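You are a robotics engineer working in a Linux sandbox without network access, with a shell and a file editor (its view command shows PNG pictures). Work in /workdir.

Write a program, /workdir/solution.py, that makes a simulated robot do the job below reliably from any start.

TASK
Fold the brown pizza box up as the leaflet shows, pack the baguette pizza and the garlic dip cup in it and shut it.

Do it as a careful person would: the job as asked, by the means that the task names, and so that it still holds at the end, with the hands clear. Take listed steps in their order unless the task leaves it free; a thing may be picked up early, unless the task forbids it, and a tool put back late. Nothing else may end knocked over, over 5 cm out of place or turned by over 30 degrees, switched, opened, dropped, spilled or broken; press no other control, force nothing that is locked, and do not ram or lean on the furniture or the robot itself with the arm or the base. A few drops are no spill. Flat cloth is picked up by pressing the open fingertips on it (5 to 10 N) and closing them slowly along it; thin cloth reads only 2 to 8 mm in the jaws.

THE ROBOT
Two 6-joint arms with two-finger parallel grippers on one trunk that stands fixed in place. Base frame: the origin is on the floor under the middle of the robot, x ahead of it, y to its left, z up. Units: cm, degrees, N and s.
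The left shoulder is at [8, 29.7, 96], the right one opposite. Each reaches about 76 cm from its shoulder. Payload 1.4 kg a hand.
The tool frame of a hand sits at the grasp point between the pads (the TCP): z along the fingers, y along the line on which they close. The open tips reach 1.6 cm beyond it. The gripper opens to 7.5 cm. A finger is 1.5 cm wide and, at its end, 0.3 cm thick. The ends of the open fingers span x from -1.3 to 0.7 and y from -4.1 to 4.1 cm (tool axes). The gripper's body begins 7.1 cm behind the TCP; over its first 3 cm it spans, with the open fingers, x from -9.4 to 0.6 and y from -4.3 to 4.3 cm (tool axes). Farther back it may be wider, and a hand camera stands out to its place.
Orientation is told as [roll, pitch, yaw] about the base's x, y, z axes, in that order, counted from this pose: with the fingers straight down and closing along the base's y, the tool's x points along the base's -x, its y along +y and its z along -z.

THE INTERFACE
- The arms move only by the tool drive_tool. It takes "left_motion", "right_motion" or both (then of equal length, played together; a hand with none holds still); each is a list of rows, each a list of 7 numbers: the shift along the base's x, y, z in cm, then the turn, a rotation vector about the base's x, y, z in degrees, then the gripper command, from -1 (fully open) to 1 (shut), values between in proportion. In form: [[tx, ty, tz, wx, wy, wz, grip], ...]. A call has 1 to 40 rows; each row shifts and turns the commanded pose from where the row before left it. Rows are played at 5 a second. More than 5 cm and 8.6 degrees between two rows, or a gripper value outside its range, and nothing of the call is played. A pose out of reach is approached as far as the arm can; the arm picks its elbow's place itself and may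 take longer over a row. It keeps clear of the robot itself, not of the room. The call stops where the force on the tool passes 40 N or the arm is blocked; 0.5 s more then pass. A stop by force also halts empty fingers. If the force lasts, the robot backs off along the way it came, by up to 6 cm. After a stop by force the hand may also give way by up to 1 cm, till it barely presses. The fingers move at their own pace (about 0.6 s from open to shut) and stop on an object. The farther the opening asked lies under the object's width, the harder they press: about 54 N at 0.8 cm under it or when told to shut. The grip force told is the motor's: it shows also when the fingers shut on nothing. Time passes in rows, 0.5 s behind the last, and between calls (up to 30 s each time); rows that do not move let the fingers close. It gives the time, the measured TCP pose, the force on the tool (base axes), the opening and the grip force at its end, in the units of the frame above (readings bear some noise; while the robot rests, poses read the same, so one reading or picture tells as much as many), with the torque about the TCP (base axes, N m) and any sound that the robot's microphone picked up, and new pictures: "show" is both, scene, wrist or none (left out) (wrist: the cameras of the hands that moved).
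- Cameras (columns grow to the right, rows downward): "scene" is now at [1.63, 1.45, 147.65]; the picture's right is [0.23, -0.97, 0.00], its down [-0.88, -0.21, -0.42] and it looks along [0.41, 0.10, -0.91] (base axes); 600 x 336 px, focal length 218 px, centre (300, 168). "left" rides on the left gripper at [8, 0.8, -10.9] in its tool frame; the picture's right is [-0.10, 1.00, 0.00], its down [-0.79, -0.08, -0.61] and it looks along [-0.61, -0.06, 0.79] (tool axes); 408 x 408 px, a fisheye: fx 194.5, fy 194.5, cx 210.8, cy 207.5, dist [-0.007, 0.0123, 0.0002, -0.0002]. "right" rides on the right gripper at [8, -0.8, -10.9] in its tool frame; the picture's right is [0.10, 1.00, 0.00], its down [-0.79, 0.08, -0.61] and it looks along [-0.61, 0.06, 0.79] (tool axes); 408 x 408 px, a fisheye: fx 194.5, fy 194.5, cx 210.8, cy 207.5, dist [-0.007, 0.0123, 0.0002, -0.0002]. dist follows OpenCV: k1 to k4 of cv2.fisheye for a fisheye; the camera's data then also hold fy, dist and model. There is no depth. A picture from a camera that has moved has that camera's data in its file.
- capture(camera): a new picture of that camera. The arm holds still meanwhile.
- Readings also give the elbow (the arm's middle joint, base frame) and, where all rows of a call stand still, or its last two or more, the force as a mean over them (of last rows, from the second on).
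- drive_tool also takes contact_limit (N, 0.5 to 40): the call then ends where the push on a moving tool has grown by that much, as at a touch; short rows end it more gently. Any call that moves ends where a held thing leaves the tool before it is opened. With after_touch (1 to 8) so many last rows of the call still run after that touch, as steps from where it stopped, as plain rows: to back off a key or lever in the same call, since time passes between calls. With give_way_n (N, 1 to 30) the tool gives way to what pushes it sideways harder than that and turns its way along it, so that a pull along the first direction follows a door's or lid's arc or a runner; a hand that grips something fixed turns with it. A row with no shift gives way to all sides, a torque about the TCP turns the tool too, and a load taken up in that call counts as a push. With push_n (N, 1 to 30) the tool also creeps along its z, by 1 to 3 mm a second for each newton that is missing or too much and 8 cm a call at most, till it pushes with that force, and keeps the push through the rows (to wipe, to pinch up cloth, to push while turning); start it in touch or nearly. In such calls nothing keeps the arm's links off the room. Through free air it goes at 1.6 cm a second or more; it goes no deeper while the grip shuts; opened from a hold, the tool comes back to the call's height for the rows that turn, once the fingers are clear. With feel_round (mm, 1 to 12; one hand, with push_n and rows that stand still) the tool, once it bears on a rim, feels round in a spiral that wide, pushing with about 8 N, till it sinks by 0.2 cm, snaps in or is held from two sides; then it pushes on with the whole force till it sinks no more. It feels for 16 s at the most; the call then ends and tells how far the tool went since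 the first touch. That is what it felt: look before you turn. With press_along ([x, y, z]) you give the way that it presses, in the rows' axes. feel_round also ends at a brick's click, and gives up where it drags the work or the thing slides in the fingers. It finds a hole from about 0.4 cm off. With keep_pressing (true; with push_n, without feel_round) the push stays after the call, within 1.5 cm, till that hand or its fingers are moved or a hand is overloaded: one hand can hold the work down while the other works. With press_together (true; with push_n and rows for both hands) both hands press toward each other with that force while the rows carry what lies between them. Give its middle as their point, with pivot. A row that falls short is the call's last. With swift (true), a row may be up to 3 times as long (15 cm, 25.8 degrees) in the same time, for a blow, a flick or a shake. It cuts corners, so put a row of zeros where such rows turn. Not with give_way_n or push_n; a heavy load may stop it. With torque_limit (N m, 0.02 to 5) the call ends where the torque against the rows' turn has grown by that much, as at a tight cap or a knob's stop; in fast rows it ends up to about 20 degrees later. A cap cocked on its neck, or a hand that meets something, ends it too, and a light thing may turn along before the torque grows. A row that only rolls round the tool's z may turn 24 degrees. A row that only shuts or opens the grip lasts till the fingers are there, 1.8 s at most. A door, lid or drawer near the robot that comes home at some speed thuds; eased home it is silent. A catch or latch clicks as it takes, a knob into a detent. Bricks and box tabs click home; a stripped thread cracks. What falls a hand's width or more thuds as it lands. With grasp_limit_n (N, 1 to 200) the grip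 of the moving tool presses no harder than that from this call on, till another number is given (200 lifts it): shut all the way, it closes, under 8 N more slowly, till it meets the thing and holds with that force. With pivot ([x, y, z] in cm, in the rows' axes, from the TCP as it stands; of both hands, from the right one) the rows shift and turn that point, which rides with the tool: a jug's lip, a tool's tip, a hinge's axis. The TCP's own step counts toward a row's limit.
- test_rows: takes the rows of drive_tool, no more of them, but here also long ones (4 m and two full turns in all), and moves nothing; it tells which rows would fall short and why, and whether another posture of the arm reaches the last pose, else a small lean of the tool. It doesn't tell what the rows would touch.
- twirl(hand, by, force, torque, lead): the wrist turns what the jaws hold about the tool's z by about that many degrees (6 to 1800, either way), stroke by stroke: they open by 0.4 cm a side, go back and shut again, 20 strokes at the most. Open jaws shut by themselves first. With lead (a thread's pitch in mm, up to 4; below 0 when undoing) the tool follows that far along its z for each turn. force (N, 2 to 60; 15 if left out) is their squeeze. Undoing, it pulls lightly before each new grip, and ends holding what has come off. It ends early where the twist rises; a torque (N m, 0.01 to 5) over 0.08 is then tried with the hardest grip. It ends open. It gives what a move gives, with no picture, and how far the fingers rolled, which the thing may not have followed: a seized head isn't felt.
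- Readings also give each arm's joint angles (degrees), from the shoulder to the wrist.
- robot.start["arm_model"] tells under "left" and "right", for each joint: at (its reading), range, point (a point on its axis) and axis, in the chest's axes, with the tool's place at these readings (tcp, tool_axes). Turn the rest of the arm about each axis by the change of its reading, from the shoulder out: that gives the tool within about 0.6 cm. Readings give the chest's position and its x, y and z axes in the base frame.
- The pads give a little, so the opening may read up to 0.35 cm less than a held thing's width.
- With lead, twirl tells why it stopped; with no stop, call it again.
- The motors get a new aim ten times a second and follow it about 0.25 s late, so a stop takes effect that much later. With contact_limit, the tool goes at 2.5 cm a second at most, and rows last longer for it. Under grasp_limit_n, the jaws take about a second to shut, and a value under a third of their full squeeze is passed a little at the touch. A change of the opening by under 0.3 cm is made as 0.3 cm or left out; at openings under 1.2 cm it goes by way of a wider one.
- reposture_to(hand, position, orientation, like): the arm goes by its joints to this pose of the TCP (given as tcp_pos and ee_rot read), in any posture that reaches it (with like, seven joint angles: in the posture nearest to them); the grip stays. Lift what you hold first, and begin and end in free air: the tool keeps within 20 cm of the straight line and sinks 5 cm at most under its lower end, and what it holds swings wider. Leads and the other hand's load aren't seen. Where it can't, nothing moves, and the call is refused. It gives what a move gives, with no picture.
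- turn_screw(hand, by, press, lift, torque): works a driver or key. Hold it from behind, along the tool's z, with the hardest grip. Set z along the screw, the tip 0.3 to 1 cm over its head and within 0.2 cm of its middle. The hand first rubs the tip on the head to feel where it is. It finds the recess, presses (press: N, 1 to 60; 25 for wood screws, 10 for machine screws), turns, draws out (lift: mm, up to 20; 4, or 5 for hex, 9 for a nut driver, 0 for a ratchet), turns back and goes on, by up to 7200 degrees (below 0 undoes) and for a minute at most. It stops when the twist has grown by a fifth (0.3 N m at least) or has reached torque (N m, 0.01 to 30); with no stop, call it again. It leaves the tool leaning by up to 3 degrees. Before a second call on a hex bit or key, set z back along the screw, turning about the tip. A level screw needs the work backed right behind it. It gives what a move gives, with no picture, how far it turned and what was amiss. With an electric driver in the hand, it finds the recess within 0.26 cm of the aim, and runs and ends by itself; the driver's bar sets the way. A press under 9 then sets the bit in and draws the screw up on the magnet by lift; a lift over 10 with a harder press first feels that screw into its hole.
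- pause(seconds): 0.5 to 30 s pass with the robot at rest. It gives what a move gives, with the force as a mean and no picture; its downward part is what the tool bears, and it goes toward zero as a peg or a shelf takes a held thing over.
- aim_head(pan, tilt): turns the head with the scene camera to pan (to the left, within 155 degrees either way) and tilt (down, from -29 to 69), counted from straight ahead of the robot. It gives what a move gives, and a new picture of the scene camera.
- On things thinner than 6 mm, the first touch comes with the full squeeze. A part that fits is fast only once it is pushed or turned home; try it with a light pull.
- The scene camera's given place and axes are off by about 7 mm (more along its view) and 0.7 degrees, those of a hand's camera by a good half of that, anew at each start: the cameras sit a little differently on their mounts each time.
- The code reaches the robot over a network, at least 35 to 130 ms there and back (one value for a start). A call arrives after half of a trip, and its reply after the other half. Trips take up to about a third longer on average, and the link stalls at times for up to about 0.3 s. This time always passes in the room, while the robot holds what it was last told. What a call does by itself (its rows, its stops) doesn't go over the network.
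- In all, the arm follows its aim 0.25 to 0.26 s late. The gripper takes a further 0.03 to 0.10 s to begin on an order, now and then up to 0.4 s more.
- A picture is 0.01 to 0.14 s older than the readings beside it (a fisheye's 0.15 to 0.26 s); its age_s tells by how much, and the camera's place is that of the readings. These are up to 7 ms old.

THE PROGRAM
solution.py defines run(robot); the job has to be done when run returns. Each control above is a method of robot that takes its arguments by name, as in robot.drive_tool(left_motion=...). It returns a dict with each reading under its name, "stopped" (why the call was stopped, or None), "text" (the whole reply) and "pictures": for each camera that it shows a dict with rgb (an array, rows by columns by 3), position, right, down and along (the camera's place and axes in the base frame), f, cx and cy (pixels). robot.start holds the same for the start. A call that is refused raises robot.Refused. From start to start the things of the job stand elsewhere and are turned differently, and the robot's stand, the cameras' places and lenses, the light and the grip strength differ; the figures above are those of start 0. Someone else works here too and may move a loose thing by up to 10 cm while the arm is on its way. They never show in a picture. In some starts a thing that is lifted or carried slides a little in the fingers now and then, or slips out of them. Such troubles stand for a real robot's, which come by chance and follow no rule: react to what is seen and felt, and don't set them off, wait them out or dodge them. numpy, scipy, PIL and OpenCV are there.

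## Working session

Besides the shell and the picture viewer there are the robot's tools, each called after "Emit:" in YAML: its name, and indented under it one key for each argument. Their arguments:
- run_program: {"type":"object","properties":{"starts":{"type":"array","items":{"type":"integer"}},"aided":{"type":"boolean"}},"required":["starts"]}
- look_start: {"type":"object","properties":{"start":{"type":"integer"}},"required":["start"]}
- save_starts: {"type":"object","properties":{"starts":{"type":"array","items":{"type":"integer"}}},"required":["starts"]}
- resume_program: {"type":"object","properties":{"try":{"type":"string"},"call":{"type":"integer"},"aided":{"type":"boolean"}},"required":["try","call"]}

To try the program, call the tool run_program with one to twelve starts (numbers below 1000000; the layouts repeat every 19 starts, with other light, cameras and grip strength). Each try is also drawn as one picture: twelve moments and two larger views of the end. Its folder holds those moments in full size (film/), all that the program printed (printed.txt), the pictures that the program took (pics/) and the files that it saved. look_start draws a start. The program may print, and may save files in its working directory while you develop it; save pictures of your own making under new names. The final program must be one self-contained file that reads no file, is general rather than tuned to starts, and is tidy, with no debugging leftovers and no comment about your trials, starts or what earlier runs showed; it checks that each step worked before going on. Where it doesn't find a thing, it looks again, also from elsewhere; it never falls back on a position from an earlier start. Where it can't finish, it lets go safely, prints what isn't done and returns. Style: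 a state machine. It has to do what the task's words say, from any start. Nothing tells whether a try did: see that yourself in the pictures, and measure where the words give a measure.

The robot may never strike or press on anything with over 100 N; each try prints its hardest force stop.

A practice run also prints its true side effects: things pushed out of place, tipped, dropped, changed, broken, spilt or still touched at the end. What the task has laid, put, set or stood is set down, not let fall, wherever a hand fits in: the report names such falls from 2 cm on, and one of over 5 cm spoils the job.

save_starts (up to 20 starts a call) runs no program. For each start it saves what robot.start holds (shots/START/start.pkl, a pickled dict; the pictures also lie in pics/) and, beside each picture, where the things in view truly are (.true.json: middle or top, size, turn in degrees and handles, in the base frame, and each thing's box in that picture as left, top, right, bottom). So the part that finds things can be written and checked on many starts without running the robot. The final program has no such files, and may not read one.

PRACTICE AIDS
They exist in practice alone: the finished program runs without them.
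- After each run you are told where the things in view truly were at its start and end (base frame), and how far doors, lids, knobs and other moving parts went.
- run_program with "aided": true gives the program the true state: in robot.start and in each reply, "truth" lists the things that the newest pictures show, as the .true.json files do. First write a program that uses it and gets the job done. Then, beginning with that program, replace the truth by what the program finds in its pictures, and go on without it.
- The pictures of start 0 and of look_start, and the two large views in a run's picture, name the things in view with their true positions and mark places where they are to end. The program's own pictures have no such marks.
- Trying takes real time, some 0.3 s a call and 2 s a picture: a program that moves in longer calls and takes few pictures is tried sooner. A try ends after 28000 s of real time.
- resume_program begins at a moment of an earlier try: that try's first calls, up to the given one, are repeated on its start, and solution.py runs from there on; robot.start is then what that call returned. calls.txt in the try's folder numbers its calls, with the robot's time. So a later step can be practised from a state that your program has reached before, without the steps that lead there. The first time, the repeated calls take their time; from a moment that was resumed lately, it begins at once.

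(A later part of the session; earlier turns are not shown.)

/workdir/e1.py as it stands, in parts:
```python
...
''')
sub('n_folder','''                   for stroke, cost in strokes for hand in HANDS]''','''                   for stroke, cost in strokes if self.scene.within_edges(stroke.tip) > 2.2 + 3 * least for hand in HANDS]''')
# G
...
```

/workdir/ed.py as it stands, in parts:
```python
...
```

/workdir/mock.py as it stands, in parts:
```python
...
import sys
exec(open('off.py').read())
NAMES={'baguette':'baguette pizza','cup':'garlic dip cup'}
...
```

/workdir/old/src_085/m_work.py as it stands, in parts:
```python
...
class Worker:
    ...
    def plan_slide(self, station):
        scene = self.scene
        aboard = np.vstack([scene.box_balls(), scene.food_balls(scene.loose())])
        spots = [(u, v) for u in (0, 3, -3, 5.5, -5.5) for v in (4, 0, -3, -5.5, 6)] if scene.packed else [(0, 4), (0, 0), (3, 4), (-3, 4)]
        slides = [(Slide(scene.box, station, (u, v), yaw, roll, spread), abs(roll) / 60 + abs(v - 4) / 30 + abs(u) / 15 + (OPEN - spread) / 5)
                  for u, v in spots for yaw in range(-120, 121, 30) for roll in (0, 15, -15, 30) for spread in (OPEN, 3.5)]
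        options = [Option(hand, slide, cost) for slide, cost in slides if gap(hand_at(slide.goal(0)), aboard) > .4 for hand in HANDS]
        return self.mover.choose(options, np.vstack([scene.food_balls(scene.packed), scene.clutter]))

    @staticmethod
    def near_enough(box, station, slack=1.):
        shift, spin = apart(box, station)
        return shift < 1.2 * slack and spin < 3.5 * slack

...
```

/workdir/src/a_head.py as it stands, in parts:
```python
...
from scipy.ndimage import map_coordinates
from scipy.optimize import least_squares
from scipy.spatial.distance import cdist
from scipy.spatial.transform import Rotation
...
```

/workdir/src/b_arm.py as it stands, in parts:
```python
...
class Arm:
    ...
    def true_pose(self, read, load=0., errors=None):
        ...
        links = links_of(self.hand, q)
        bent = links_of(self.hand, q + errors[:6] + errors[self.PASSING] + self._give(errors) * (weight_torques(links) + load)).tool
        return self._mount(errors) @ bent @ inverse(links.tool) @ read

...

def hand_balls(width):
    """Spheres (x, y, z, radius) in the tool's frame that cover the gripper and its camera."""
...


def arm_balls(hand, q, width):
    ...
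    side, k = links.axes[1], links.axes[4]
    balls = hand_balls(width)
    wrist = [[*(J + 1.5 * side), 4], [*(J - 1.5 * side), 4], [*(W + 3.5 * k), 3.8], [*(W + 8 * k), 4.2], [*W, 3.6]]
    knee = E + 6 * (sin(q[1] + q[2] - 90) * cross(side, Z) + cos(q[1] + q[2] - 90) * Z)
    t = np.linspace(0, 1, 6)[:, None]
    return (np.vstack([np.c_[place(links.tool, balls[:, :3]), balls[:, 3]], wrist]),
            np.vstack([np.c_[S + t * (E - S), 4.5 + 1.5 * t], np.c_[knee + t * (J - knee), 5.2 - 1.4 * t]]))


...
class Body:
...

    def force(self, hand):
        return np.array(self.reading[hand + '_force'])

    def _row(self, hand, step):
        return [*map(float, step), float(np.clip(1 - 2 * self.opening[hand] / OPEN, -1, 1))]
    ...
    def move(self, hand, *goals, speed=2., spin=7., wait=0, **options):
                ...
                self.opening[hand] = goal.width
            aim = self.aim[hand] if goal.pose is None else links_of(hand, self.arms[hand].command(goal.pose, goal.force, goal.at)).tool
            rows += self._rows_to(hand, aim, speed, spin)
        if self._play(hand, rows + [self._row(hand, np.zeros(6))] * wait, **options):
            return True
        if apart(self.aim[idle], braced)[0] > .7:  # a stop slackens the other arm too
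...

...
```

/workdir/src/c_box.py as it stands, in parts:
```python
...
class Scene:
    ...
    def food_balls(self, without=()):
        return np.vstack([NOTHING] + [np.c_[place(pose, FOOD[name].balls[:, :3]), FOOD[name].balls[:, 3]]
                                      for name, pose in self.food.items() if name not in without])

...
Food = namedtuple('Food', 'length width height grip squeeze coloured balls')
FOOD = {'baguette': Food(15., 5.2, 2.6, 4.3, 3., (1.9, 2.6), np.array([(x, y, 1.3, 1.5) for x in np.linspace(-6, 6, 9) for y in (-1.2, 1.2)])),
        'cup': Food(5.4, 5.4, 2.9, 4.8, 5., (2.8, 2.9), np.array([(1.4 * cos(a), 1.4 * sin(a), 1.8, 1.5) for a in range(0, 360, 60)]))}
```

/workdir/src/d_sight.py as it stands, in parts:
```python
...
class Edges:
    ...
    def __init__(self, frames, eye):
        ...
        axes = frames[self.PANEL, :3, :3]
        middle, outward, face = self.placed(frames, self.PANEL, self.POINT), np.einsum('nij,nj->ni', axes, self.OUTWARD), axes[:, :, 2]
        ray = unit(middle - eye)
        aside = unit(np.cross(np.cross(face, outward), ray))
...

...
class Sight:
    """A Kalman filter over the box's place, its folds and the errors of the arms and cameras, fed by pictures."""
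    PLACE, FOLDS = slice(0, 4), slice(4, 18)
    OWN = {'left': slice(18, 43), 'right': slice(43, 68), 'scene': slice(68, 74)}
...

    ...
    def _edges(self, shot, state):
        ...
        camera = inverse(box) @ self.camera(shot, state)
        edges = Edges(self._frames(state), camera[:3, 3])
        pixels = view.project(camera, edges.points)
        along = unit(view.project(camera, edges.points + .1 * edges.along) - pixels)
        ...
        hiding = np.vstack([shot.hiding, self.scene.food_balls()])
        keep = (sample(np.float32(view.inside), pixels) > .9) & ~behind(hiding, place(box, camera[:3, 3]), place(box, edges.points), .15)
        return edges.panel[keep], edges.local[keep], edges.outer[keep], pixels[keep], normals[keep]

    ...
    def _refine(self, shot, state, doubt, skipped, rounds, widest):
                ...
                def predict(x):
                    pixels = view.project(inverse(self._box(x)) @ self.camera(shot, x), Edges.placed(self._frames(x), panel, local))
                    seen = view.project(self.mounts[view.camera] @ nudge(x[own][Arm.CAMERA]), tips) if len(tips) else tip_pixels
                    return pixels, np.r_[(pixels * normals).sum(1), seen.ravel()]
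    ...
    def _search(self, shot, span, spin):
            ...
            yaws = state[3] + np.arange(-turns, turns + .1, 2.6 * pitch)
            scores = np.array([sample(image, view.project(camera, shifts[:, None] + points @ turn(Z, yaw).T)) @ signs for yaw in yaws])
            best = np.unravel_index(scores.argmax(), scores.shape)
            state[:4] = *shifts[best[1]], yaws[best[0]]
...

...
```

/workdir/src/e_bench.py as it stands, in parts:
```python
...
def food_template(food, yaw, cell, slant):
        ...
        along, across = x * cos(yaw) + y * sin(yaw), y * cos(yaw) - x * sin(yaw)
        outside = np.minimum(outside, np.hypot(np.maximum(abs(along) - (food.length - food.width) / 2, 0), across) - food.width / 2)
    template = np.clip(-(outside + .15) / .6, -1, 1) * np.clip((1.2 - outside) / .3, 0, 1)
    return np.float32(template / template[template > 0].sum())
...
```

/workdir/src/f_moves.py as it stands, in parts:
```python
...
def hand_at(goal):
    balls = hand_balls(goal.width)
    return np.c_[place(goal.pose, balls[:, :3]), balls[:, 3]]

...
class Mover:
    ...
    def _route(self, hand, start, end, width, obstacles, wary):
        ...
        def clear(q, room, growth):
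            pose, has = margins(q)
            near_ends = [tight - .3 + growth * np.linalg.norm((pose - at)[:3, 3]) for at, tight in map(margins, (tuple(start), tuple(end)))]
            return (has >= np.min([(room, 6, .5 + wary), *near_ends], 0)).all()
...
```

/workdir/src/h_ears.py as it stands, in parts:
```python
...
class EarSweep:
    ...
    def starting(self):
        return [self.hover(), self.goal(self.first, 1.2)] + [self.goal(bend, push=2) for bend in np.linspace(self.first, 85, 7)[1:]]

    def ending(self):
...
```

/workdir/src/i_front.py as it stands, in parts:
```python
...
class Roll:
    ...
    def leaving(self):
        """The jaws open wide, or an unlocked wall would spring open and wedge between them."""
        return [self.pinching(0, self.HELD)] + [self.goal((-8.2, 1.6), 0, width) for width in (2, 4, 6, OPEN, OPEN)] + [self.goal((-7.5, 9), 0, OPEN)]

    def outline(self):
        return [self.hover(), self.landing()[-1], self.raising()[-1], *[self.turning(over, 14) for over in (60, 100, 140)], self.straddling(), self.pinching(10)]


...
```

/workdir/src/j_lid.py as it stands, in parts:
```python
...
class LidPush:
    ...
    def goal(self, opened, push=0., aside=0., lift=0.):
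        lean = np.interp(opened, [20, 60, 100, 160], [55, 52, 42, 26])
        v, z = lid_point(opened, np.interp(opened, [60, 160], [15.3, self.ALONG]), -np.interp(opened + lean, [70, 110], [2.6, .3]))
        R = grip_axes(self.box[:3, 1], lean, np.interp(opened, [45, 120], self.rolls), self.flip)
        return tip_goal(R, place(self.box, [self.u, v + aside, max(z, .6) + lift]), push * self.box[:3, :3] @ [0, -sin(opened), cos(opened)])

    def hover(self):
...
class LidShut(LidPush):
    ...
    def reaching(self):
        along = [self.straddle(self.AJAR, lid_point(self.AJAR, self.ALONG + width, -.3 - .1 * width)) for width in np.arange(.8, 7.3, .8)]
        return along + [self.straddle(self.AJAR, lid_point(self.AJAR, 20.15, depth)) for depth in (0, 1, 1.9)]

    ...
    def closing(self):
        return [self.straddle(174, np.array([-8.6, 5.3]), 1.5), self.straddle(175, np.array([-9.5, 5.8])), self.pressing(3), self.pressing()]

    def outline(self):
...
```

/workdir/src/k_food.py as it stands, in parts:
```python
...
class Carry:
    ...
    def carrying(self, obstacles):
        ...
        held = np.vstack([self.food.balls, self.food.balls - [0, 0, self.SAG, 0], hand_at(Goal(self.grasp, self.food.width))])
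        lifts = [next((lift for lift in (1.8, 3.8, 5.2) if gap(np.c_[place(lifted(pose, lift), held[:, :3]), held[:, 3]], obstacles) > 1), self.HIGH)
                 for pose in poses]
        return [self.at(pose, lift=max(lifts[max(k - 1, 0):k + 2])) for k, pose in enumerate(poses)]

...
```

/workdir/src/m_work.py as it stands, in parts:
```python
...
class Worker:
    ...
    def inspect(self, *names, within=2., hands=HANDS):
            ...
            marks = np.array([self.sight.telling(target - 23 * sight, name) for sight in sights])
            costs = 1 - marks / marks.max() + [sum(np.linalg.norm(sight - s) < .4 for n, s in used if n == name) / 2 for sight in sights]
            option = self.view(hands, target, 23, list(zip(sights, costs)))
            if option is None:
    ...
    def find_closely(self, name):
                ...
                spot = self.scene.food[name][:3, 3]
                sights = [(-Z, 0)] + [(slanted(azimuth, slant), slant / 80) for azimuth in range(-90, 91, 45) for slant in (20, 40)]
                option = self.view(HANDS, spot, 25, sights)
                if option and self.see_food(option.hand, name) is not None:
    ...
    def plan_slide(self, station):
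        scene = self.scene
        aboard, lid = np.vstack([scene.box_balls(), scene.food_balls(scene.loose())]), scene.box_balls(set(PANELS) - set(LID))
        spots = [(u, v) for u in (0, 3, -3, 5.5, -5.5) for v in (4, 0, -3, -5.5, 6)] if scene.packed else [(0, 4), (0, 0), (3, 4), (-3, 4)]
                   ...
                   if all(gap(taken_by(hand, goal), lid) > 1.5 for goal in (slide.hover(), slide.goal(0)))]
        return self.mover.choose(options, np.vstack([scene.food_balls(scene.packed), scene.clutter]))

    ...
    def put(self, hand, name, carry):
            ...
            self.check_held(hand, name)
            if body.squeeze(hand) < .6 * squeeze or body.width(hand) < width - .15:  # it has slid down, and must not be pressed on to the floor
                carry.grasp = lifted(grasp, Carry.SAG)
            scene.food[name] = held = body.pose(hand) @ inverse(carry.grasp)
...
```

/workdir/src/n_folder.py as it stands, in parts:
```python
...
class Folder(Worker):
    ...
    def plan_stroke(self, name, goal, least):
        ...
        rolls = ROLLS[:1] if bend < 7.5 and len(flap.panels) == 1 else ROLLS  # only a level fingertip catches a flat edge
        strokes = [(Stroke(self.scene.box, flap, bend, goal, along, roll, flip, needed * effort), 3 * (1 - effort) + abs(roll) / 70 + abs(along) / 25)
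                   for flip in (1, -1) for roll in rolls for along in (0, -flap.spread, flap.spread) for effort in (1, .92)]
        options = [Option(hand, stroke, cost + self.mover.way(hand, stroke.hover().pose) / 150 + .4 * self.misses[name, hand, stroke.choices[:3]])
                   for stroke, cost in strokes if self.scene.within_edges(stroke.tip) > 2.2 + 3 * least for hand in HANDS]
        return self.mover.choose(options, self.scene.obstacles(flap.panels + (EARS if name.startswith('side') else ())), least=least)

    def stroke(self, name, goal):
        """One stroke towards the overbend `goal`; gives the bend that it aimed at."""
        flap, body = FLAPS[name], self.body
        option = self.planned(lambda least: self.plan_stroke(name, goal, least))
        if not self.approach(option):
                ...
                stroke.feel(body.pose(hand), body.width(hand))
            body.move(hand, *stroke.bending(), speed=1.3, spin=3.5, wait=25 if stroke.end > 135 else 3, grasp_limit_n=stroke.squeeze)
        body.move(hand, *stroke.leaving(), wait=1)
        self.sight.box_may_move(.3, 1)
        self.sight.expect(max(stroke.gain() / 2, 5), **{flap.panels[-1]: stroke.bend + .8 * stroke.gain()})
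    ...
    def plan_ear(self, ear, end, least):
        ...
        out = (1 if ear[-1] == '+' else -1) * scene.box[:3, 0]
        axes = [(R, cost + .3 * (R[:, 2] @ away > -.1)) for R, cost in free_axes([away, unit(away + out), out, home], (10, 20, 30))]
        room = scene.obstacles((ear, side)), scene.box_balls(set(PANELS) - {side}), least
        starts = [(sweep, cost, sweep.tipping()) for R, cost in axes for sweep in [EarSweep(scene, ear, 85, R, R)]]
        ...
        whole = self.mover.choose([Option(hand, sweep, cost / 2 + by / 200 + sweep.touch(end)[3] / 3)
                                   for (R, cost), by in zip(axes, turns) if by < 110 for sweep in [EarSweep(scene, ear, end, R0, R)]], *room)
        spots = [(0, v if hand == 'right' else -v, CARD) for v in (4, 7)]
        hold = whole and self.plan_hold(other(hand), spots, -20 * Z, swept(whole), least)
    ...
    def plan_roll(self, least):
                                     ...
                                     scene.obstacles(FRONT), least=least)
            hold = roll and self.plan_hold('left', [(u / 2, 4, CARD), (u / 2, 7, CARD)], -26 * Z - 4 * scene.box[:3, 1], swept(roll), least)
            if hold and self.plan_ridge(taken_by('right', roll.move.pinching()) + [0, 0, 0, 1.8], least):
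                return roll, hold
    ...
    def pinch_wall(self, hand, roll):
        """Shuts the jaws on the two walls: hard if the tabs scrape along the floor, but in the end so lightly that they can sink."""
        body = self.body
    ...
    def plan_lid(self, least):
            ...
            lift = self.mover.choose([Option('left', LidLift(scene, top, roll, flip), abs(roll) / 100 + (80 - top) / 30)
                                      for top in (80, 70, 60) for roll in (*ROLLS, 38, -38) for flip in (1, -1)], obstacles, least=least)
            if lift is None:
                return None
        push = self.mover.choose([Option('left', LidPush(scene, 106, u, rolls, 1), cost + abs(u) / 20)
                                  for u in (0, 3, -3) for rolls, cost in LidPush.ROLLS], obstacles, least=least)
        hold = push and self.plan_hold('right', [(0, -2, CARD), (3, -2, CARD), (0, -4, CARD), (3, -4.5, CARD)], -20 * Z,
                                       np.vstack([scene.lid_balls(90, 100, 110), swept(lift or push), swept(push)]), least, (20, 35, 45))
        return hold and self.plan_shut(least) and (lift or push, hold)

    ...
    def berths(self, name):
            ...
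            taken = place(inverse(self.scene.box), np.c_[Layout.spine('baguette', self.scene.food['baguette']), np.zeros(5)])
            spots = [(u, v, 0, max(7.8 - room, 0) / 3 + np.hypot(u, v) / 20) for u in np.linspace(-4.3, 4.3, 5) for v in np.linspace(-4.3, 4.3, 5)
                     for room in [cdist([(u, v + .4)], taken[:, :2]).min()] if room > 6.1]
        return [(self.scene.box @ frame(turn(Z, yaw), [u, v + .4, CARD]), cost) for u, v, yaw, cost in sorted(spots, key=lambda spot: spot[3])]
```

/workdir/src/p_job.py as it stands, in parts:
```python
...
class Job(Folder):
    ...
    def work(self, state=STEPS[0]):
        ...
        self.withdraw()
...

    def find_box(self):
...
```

```bash
cd /workdir && rm -rf old/src_pre_tidy && cp -r src old/src_pre_tidy && cat > /tmp/e.py <<'E'
exec(open('ed.py').read())
sub('a_head','from scipy.optimize import least_squares\n','')
sub('d_sight','PLACE, FOLDS = slice(0, 4), slice(4, 18)',"FOLDS = slice(4, 18)  # they follow the box's x, y, z and yaw")
sub('b_arm','''        bent = links_of(self.hand, q + errors[:6] + errors[self.PASSING] + self._give(errors) * (weight_torques(links) + load)).tool
''','''        sag = self._give(errors) * (weight_torques(links) + load)
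        bent = links_of(self.hand, q + errors[:6] + errors[self.PASSING] + sag).tool
''')
sub('b_arm','''            aim = self.aim[hand] if goal.pose is None else links_of(hand, self.arms[hand].command(goal.pose, goal.force, goal.at)).tool
''','''            aim = self.aim[hand]
            if goal.pose is not None:
                aim = links_of(hand, self.arms[hand].command(goal.pose, goal.force, goal.at)).tool
''')
sub('b_arm','''    def force(self, hand):
        return np.array(self.reading[hand + '_force'])

''','')
cut('c_box',"FOOD = {'baguette'",None,'''FOOD = {'baguette': Food(length=15., width=5.2, height=2.6, grip=4.3, squeeze=3., coloured=(1.9, 2.6),
                         balls=np.array([(x, y, 1.3, 1.5) for x in np.linspace(-6, 6, 9) for y in (-1.2, 1.2)])),
        'cup': Food(length=5.4, width=5.4, height=2.9, grip=4.8, squeeze=5., coloured=(2.8, 2.9),
                    balls=np.array([(1.4 * cos(a), 1.4 * sin(a), 1.8, 1.5) for a in range(0, 360, 60)]))}
''')
sub('d_sight','''        middle, outward, face = self.placed(frames, self.PANEL, self.POINT), np.einsum('nij,nj->ni', axes, self.OUTWARD), axes[:, :, 2]
''','''        middle = self.placed(frames, self.PANEL, self.POINT)
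        outward, face = np.einsum('nij,nj->ni', axes, self.OUTWARD), axes[:, :, 2]
''')
sub('d_sight','''        keep = (sample(np.float32(view.inside), pixels) > .9) & ~behind(hiding, place(box, camera[:3, 3]), place(box, edges.points), .15)
''','''        hidden = behind(hiding, place(box, camera[:3, 3]), place(box, edges.points), .15)
        keep = (sample(np.float32(view.inside), pixels) > .9) & ~hidden
''')
sub('d_sight','''                    pixels = view.project(inverse(self._box(x)) @ self.camera(shot, x), Edges.placed(self._frames(x), panel, local))
''','''                    camera = inverse(self._box(x)) @ self.camera(shot, x)
                    pixels = view.project(camera, Edges.placed(self._frames(x), panel, local))
''')
sub('d_sight','''points @ turn(Z, yaw).T)) @ signs for yaw in yaws])''','''points @ turn(Z, yaw).T)) @ signs
                               for yaw in yaws])''')
sub('e_bench','''        outside = np.minimum(outside, np.hypot(np.maximum(abs(along) - (food.length - food.width) / 2, 0), across) - food.width / 2)
''','''        beyond = np.maximum(abs(along) - (food.length - food.width) / 2, 0)
        outside = np.minimum(outside, np.hypot(beyond, across) - food.width / 2)
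''')
sub('f_moves','''[:3, 3]) for at, tight in map(margins, (tuple(start), tuple(end)))]''','''[:3, 3])
                         for at, tight in map(margins, (tuple(start), tuple(end)))]''')
sub('h_ears','''        return [self.hover(), self.goal(self.first, 1.2)] + [self.goal(bend, push=2) for bend in np.linspace(self.first, 85, 7)[1:]]
''','''        pushing = [self.goal(bend, push=2) for bend in np.linspace(self.first, 85, 7)[1:]]
        return [self.hover(), self.goal(self.first, 1.2), *pushing]
''')
sub('i_front','''        return [self.pinching(0, self.HELD)] + [self.goal((-8.2, 1.6), 0, width) for width in (2, 4, 6, OPEN, OPEN)] + [self.goal((-7.5, 9), 0, OPEN)]
''','''        opening = [self.goal((-8.2, 1.6), 0, width) for width in (2, 4, 6, OPEN, OPEN)]
        return [self.pinching(0, self.HELD), *opening, self.goal((-7.5, 9), 0, OPEN)]
''')
sub('i_front','''        return [self.hover(), self.landing()[-1], self.raising()[-1], *[self.turning(over, 14) for over in (60, 100, 140)], self.straddling(), self.pinching(10)]
''','''        turning = [self.turning(over, 14) for over in (60, 100, 140)]
        return [self.hover(), self.landing()[-1], self.raising()[-1], *turning, self.straddling(), self.pinching(10)]
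''')
sub('j_lid','''        v, z = lid_point(opened, np.interp(opened, [60, 160], [15.3, self.ALONG]), -np.interp(opened + lean, [70, 110], [2.6, .3]))
''','''        along, off = np.interp(opened, [60, 160], [15.3, self.ALONG]), np.interp(opened + lean, [70, 110], [2.6, .3])
        v, z = lid_point(opened, along, -off)
''')
sub('j_lid','''        return tip_goal(R, place(self.box, [self.u, v + aside, max(z, .6) + lift]), push * self.box[:3, :3] @ [0, -sin(opened), cos(opened)])
''','''        force = push * self.box[:3, :3] @ [0, -sin(opened), cos(opened)]
        return tip_goal(R, place(self.box, [self.u, v + aside, max(z, .6) + lift]), force)
''')
sub('j_lid','''-.3 - .1 * width)) for width in np.arange(.8, 7.3, .8)]''','''-.3 - .1 * width))
                 for width in np.arange(.8, 7.3, .8)]''')
sub('j_lid','''self.straddle(175, np.array([-9.5, 5.8])), self.pressing(3), self.pressing()]''','''self.straddle(175, np.array([-9.5, 5.8])),
                self.pressing(3), self.pressing()]''')
sub('k_food','''        lifts = [next((lift for lift in (1.8, 3.8, 5.2) if gap(np.c_[place(lifted(pose, lift), held[:, :3]), held[:, 3]], obstacles) > 1), self.HIGH)
                 for pose in poses]
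''','''        lifts = [next((lift for lift in (1.8, 3.8, 5.2) if gap(placed_balls(lifted(pose, lift), held), obstacles) > 1), self.HIGH)
                 for pose in poses]
''')
sub('b_arm','''def hand_balls(width):''','''def placed_balls(pose, balls):
    return np.c_[place(pose, balls[:, :3]), balls[:, 3]]


def hand_balls(width):''')
sub('b_arm','''    balls = hand_balls(width)
    wrist =''','''    wrist =''')
sub('b_arm','np.c_[place(links.tool, balls[:, :3]), balls[:, 3]]','placed_balls(links.tool, hand_balls(width))')
sub('f_moves','''    balls = hand_balls(goal.width)
    return np.c_[place(goal.pose, balls[:, :3]), balls[:, 3]]''','''    return placed_balls(goal.pose, hand_balls(goal.width))''')
sub('c_box','''        return np.vstack([NOTHING] + [np.c_[place(pose, FOOD[name].balls[:, :3]), FOOD[name].balls[:, 3]]
                                      for name, pose in self.food.items() if name not in without])''',
'''        balls = [placed_balls(pose, FOOD[name].balls) for name, pose in self.food.items() if name not in without]
        return np.vstack([NOTHING, *balls])''')
sub('m_work','''            costs = 1 - marks / marks.max() + [sum(np.linalg.norm(sight - s) < .4 for n, s in used if n == name) / 2 for sight in sights]
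''','''            repeats = np.array([sum(np.linalg.norm(sight - s) < .4 for n, s in used if n == name) for sight in sights])
            costs = 1 - marks / marks.max() + repeats / 2
''')
sub('m_work','''(slanted(azimuth, slant), slant / 80) for azimuth in range(-90, 91, 45) for slant in (20, 40)]''','''(slanted(azimuth, slant), slant / 80)
                                      for azimuth in range(-90, 91, 45) for slant in (20, 40)]''')
cut('m_work','''        aboard, lid = np.vstack''','''        return self.mover.choose(options, np.vstack([scene.food_balls(scene.packed)''','''        aboard = np.vstack([scene.box_balls(), scene.food_balls(scene.loose())])
        lid = scene.box_balls(set(PANELS) - set(LID))
        spots = [(0, 4), (0, 0), (3, 4), (-3, 4)]
        if scene.packed:
            spots = [(u, v) for u in (0, 3, -3, 5.5, -5.5) for v in (4, 0, -3, -5.5, 6)]
        slides = [(Slide(scene.box, station, (u, v), yaw, roll, spread),
                   abs(roll) / 60 + abs(v - 4) / 30 + abs(u) / 15 + (OPEN - spread) / 5)
                  for u, v in spots for yaw in range(-120, 121, 30) for roll in (0, 15, -15, 30) for spread in (OPEN, 3.5)]
        options = [Option(hand, slide, cost) for slide, cost in slides if gap(hand_at(slide.goal(0)), aboard) > .4
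                   for hand in HANDS if all(gap(taken_by(hand, goal), lid) > 1.5 for goal in (slide.hover(), slide.goal(0)))]
''')
sub('m_work','''width - .15:  # it has slid down, and must not be pressed on to the floor
                carry.grasp = lifted(grasp, Carry.SAG)''','''width - .15:
                carry.grasp = lifted(grasp, Carry.SAG)  # it has slid down, and must not be pressed on to the floor''')
cut('n_folder','''        strokes = [(Stroke(''','''    def stroke(self''','''        strokes = [(Stroke(self.scene.box, flap, bend, goal, along, roll, flip, needed * effort),
                    3 * (1 - effort) + abs(roll) / 70 + abs(along) / 25)
                   for flip in (1, -1) for roll in rolls for along in (0, -flap.spread, flap.spread) for effort in (1, .92)]
        options = [Option(hand, stroke, cost + self.mover.way(hand, stroke.hover().pose) / 150
                          + .4 * self.misses[name, hand, stroke.choices[:3]])
                   for stroke, cost in strokes if self.scene.within_edges(stroke.tip) > 2.2 + 3 * least for hand in HANDS]
        moving = flap.panels + (EARS if name.startswith('side') else ())
        return self.mover.choose(options, self.scene.obstacles(moving), least=least)

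''')
sub('n_folder','''            body.move(hand, *stroke.bending(), speed=1.3, spin=3.5, wait=25 if stroke.end > 135 else 3, grasp_limit_n=stroke.squeeze)
''','''            body.move(hand, *stroke.bending(), speed=1.3, spin=3.5, wait=25 if stroke.end > 135 else 3,
                      grasp_limit_n=stroke.squeeze)
''')
sub('n_folder','''(R[:, 2] @ away > -.1)) for R, cost in free_axes''','''(R[:, 2] @ away > -.1))
                for R, cost in free_axes''')
sub('n_folder','''if by < 110 for sweep in [EarSweep(scene, ear, end, R0, R)]], *room)''','''if by < 110
                                   for sweep in [EarSweep(scene, ear, end, R0, R)]], *room)''')
sub('n_folder','''            hold = roll and self.plan_hold('left', [(u / 2, 4, CARD), (u / 2, 7, CARD)], -26 * Z - 4 * scene.box[:3, 1], swept(roll), least)
''','''            spots = [(u / 2, v, CARD) for v in (4, 7)]
            hold = roll and self.plan_hold('left', spots, -26 * Z - 4 * scene.box[:3, 1], swept(roll), least)
''')
sub('n_folder','hard if the tabs scrape along the floor, but in the end so lightly that they can sink.','hard if the tabs scrape along the floor, then so lightly that they can sink.')
sub('n_folder','''for flip in (1, -1)], obstacles, least=least)
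            if lift''','''for flip in (1, -1)],
                                     obstacles, least=least)
            if lift''')
sub('n_folder','''        hold = push and self.plan_hold('right', [(0, -2, CARD), (3, -2, CARD), (0, -4, CARD), (3, -4.5, CARD)], -20 * Z,
                                       np.vstack([scene.lid_balls(90, 100, 110), swept(lift or push), swept(push)]), least, (20, 35, 45))
''','''        if push is None:
            return None
        spots = [(0, -2, CARD), (3, -2, CARD), (0, -4, CARD), (3, -4.5, CARD)]
        avoid = np.vstack([scene.lid_balls(90, 100, 110), swept(lift or push), swept(push)])
        hold = self.plan_hold('right', spots, -20 * Z, avoid, least, (20, 35, 45))
''')
sub('n_folder','''np.hypot(u, v) / 20) for u in np.linspace(-4.3, 4.3, 5) for v in np.linspace(-4.3, 4.3, 5)
''','''np.hypot(u, v) / 20)
                     for u in np.linspace(-4.3, 4.3, 5) for v in np.linspace(-4.3, 4.3, 5)
''')
sub('n_folder','''[u, v + .4, CARD]), cost) for u, v, yaw''','''[u, v + .4, CARD]), cost)
                for u, v, yaw''')
sub('p_job','''        print('The box is folded, packed and shut.' if state == 'done' else 'Not done: ' + ', '.join(STEPS[STEPS.index(self.step):]))
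''','''        if state == 'done':
            print('The box is folded, packed and shut.')
        else:
            print('Not done: ' + ', '.join(STEPS[STEPS.index(self.step):]))
''')
E
python3 /tmp/e.py && echo "Body.force=lambda s,h: np.array(s.reading[h+'_force'])" >> devkit.py && cat src/*.py | awk 'length>130{print length": "$0}'
cat > same.py <<'E'
# same.py srcdir layouts...: a digest of all that the mock is sent, and of one picture fit
import sys,hashlib
d=sys.argv[1]; ks=sys.argv[2:]; sys.argv=['m','done']
exec(open('mock.py').read().replace("exec(open('off.py').read())","exec(open('off.py').read().replace('src/*.py',d+'/*.py'))"))
H=hashlib.md5(); dt=Mock.drive_tool
def drive(s,**a): H.update(repr({k:np.round(v,3).tolist() for k,v in a.items()}).replace('-0.0,','0.0,').encode()); return dt(s,**a)
Mock.drive_tool=drive
for k in ks: trial(int(k),'done')
for f in sorted(glob.glob('runs/088_start91/shot_*.pkl'))[5::15]:
    S,sh,dd=load(f,'before'); S.observe(sh); H.update(repr(np.round(S.state,3)).encode())
print(H.hexdigest())
E
export OMP_NUM_THREADS=1 OPENBLAS_NUM_THREADS=1; pkill -f fuzz.py; (python3 same.py old/src_pre_tidy 4 15 12 | tail -1 > /tmp/s0) & python3 same.py src 4 15 12 | tail -1; wait; cat /tmp/s0
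```

```text
2e3b8b4df469ee278d6ea002f2c298c0
2e3b8b4df469ee278d6ea002f2c298c0
```

```bash
cd /workdir && cat src/*.py > solution.py && python3 -c "import solution" && rm -rf old/src_089 && cp -r src old/src_089 && grep -n "truth\|open(\|pickle\|import " solution.py; wc -l solution.py
```

```text
6:from collections import Counter, namedtuple
7:from contextlib import suppress
8:from functools import cache, cached_property
10:import cv2
11:import numpy as np
12:from scipy.ndimage import map_coordinates
13:from scipy.spatial.distance import cdist
14:from scipy.spatial.transform import Rotation
2515 solution.py
```

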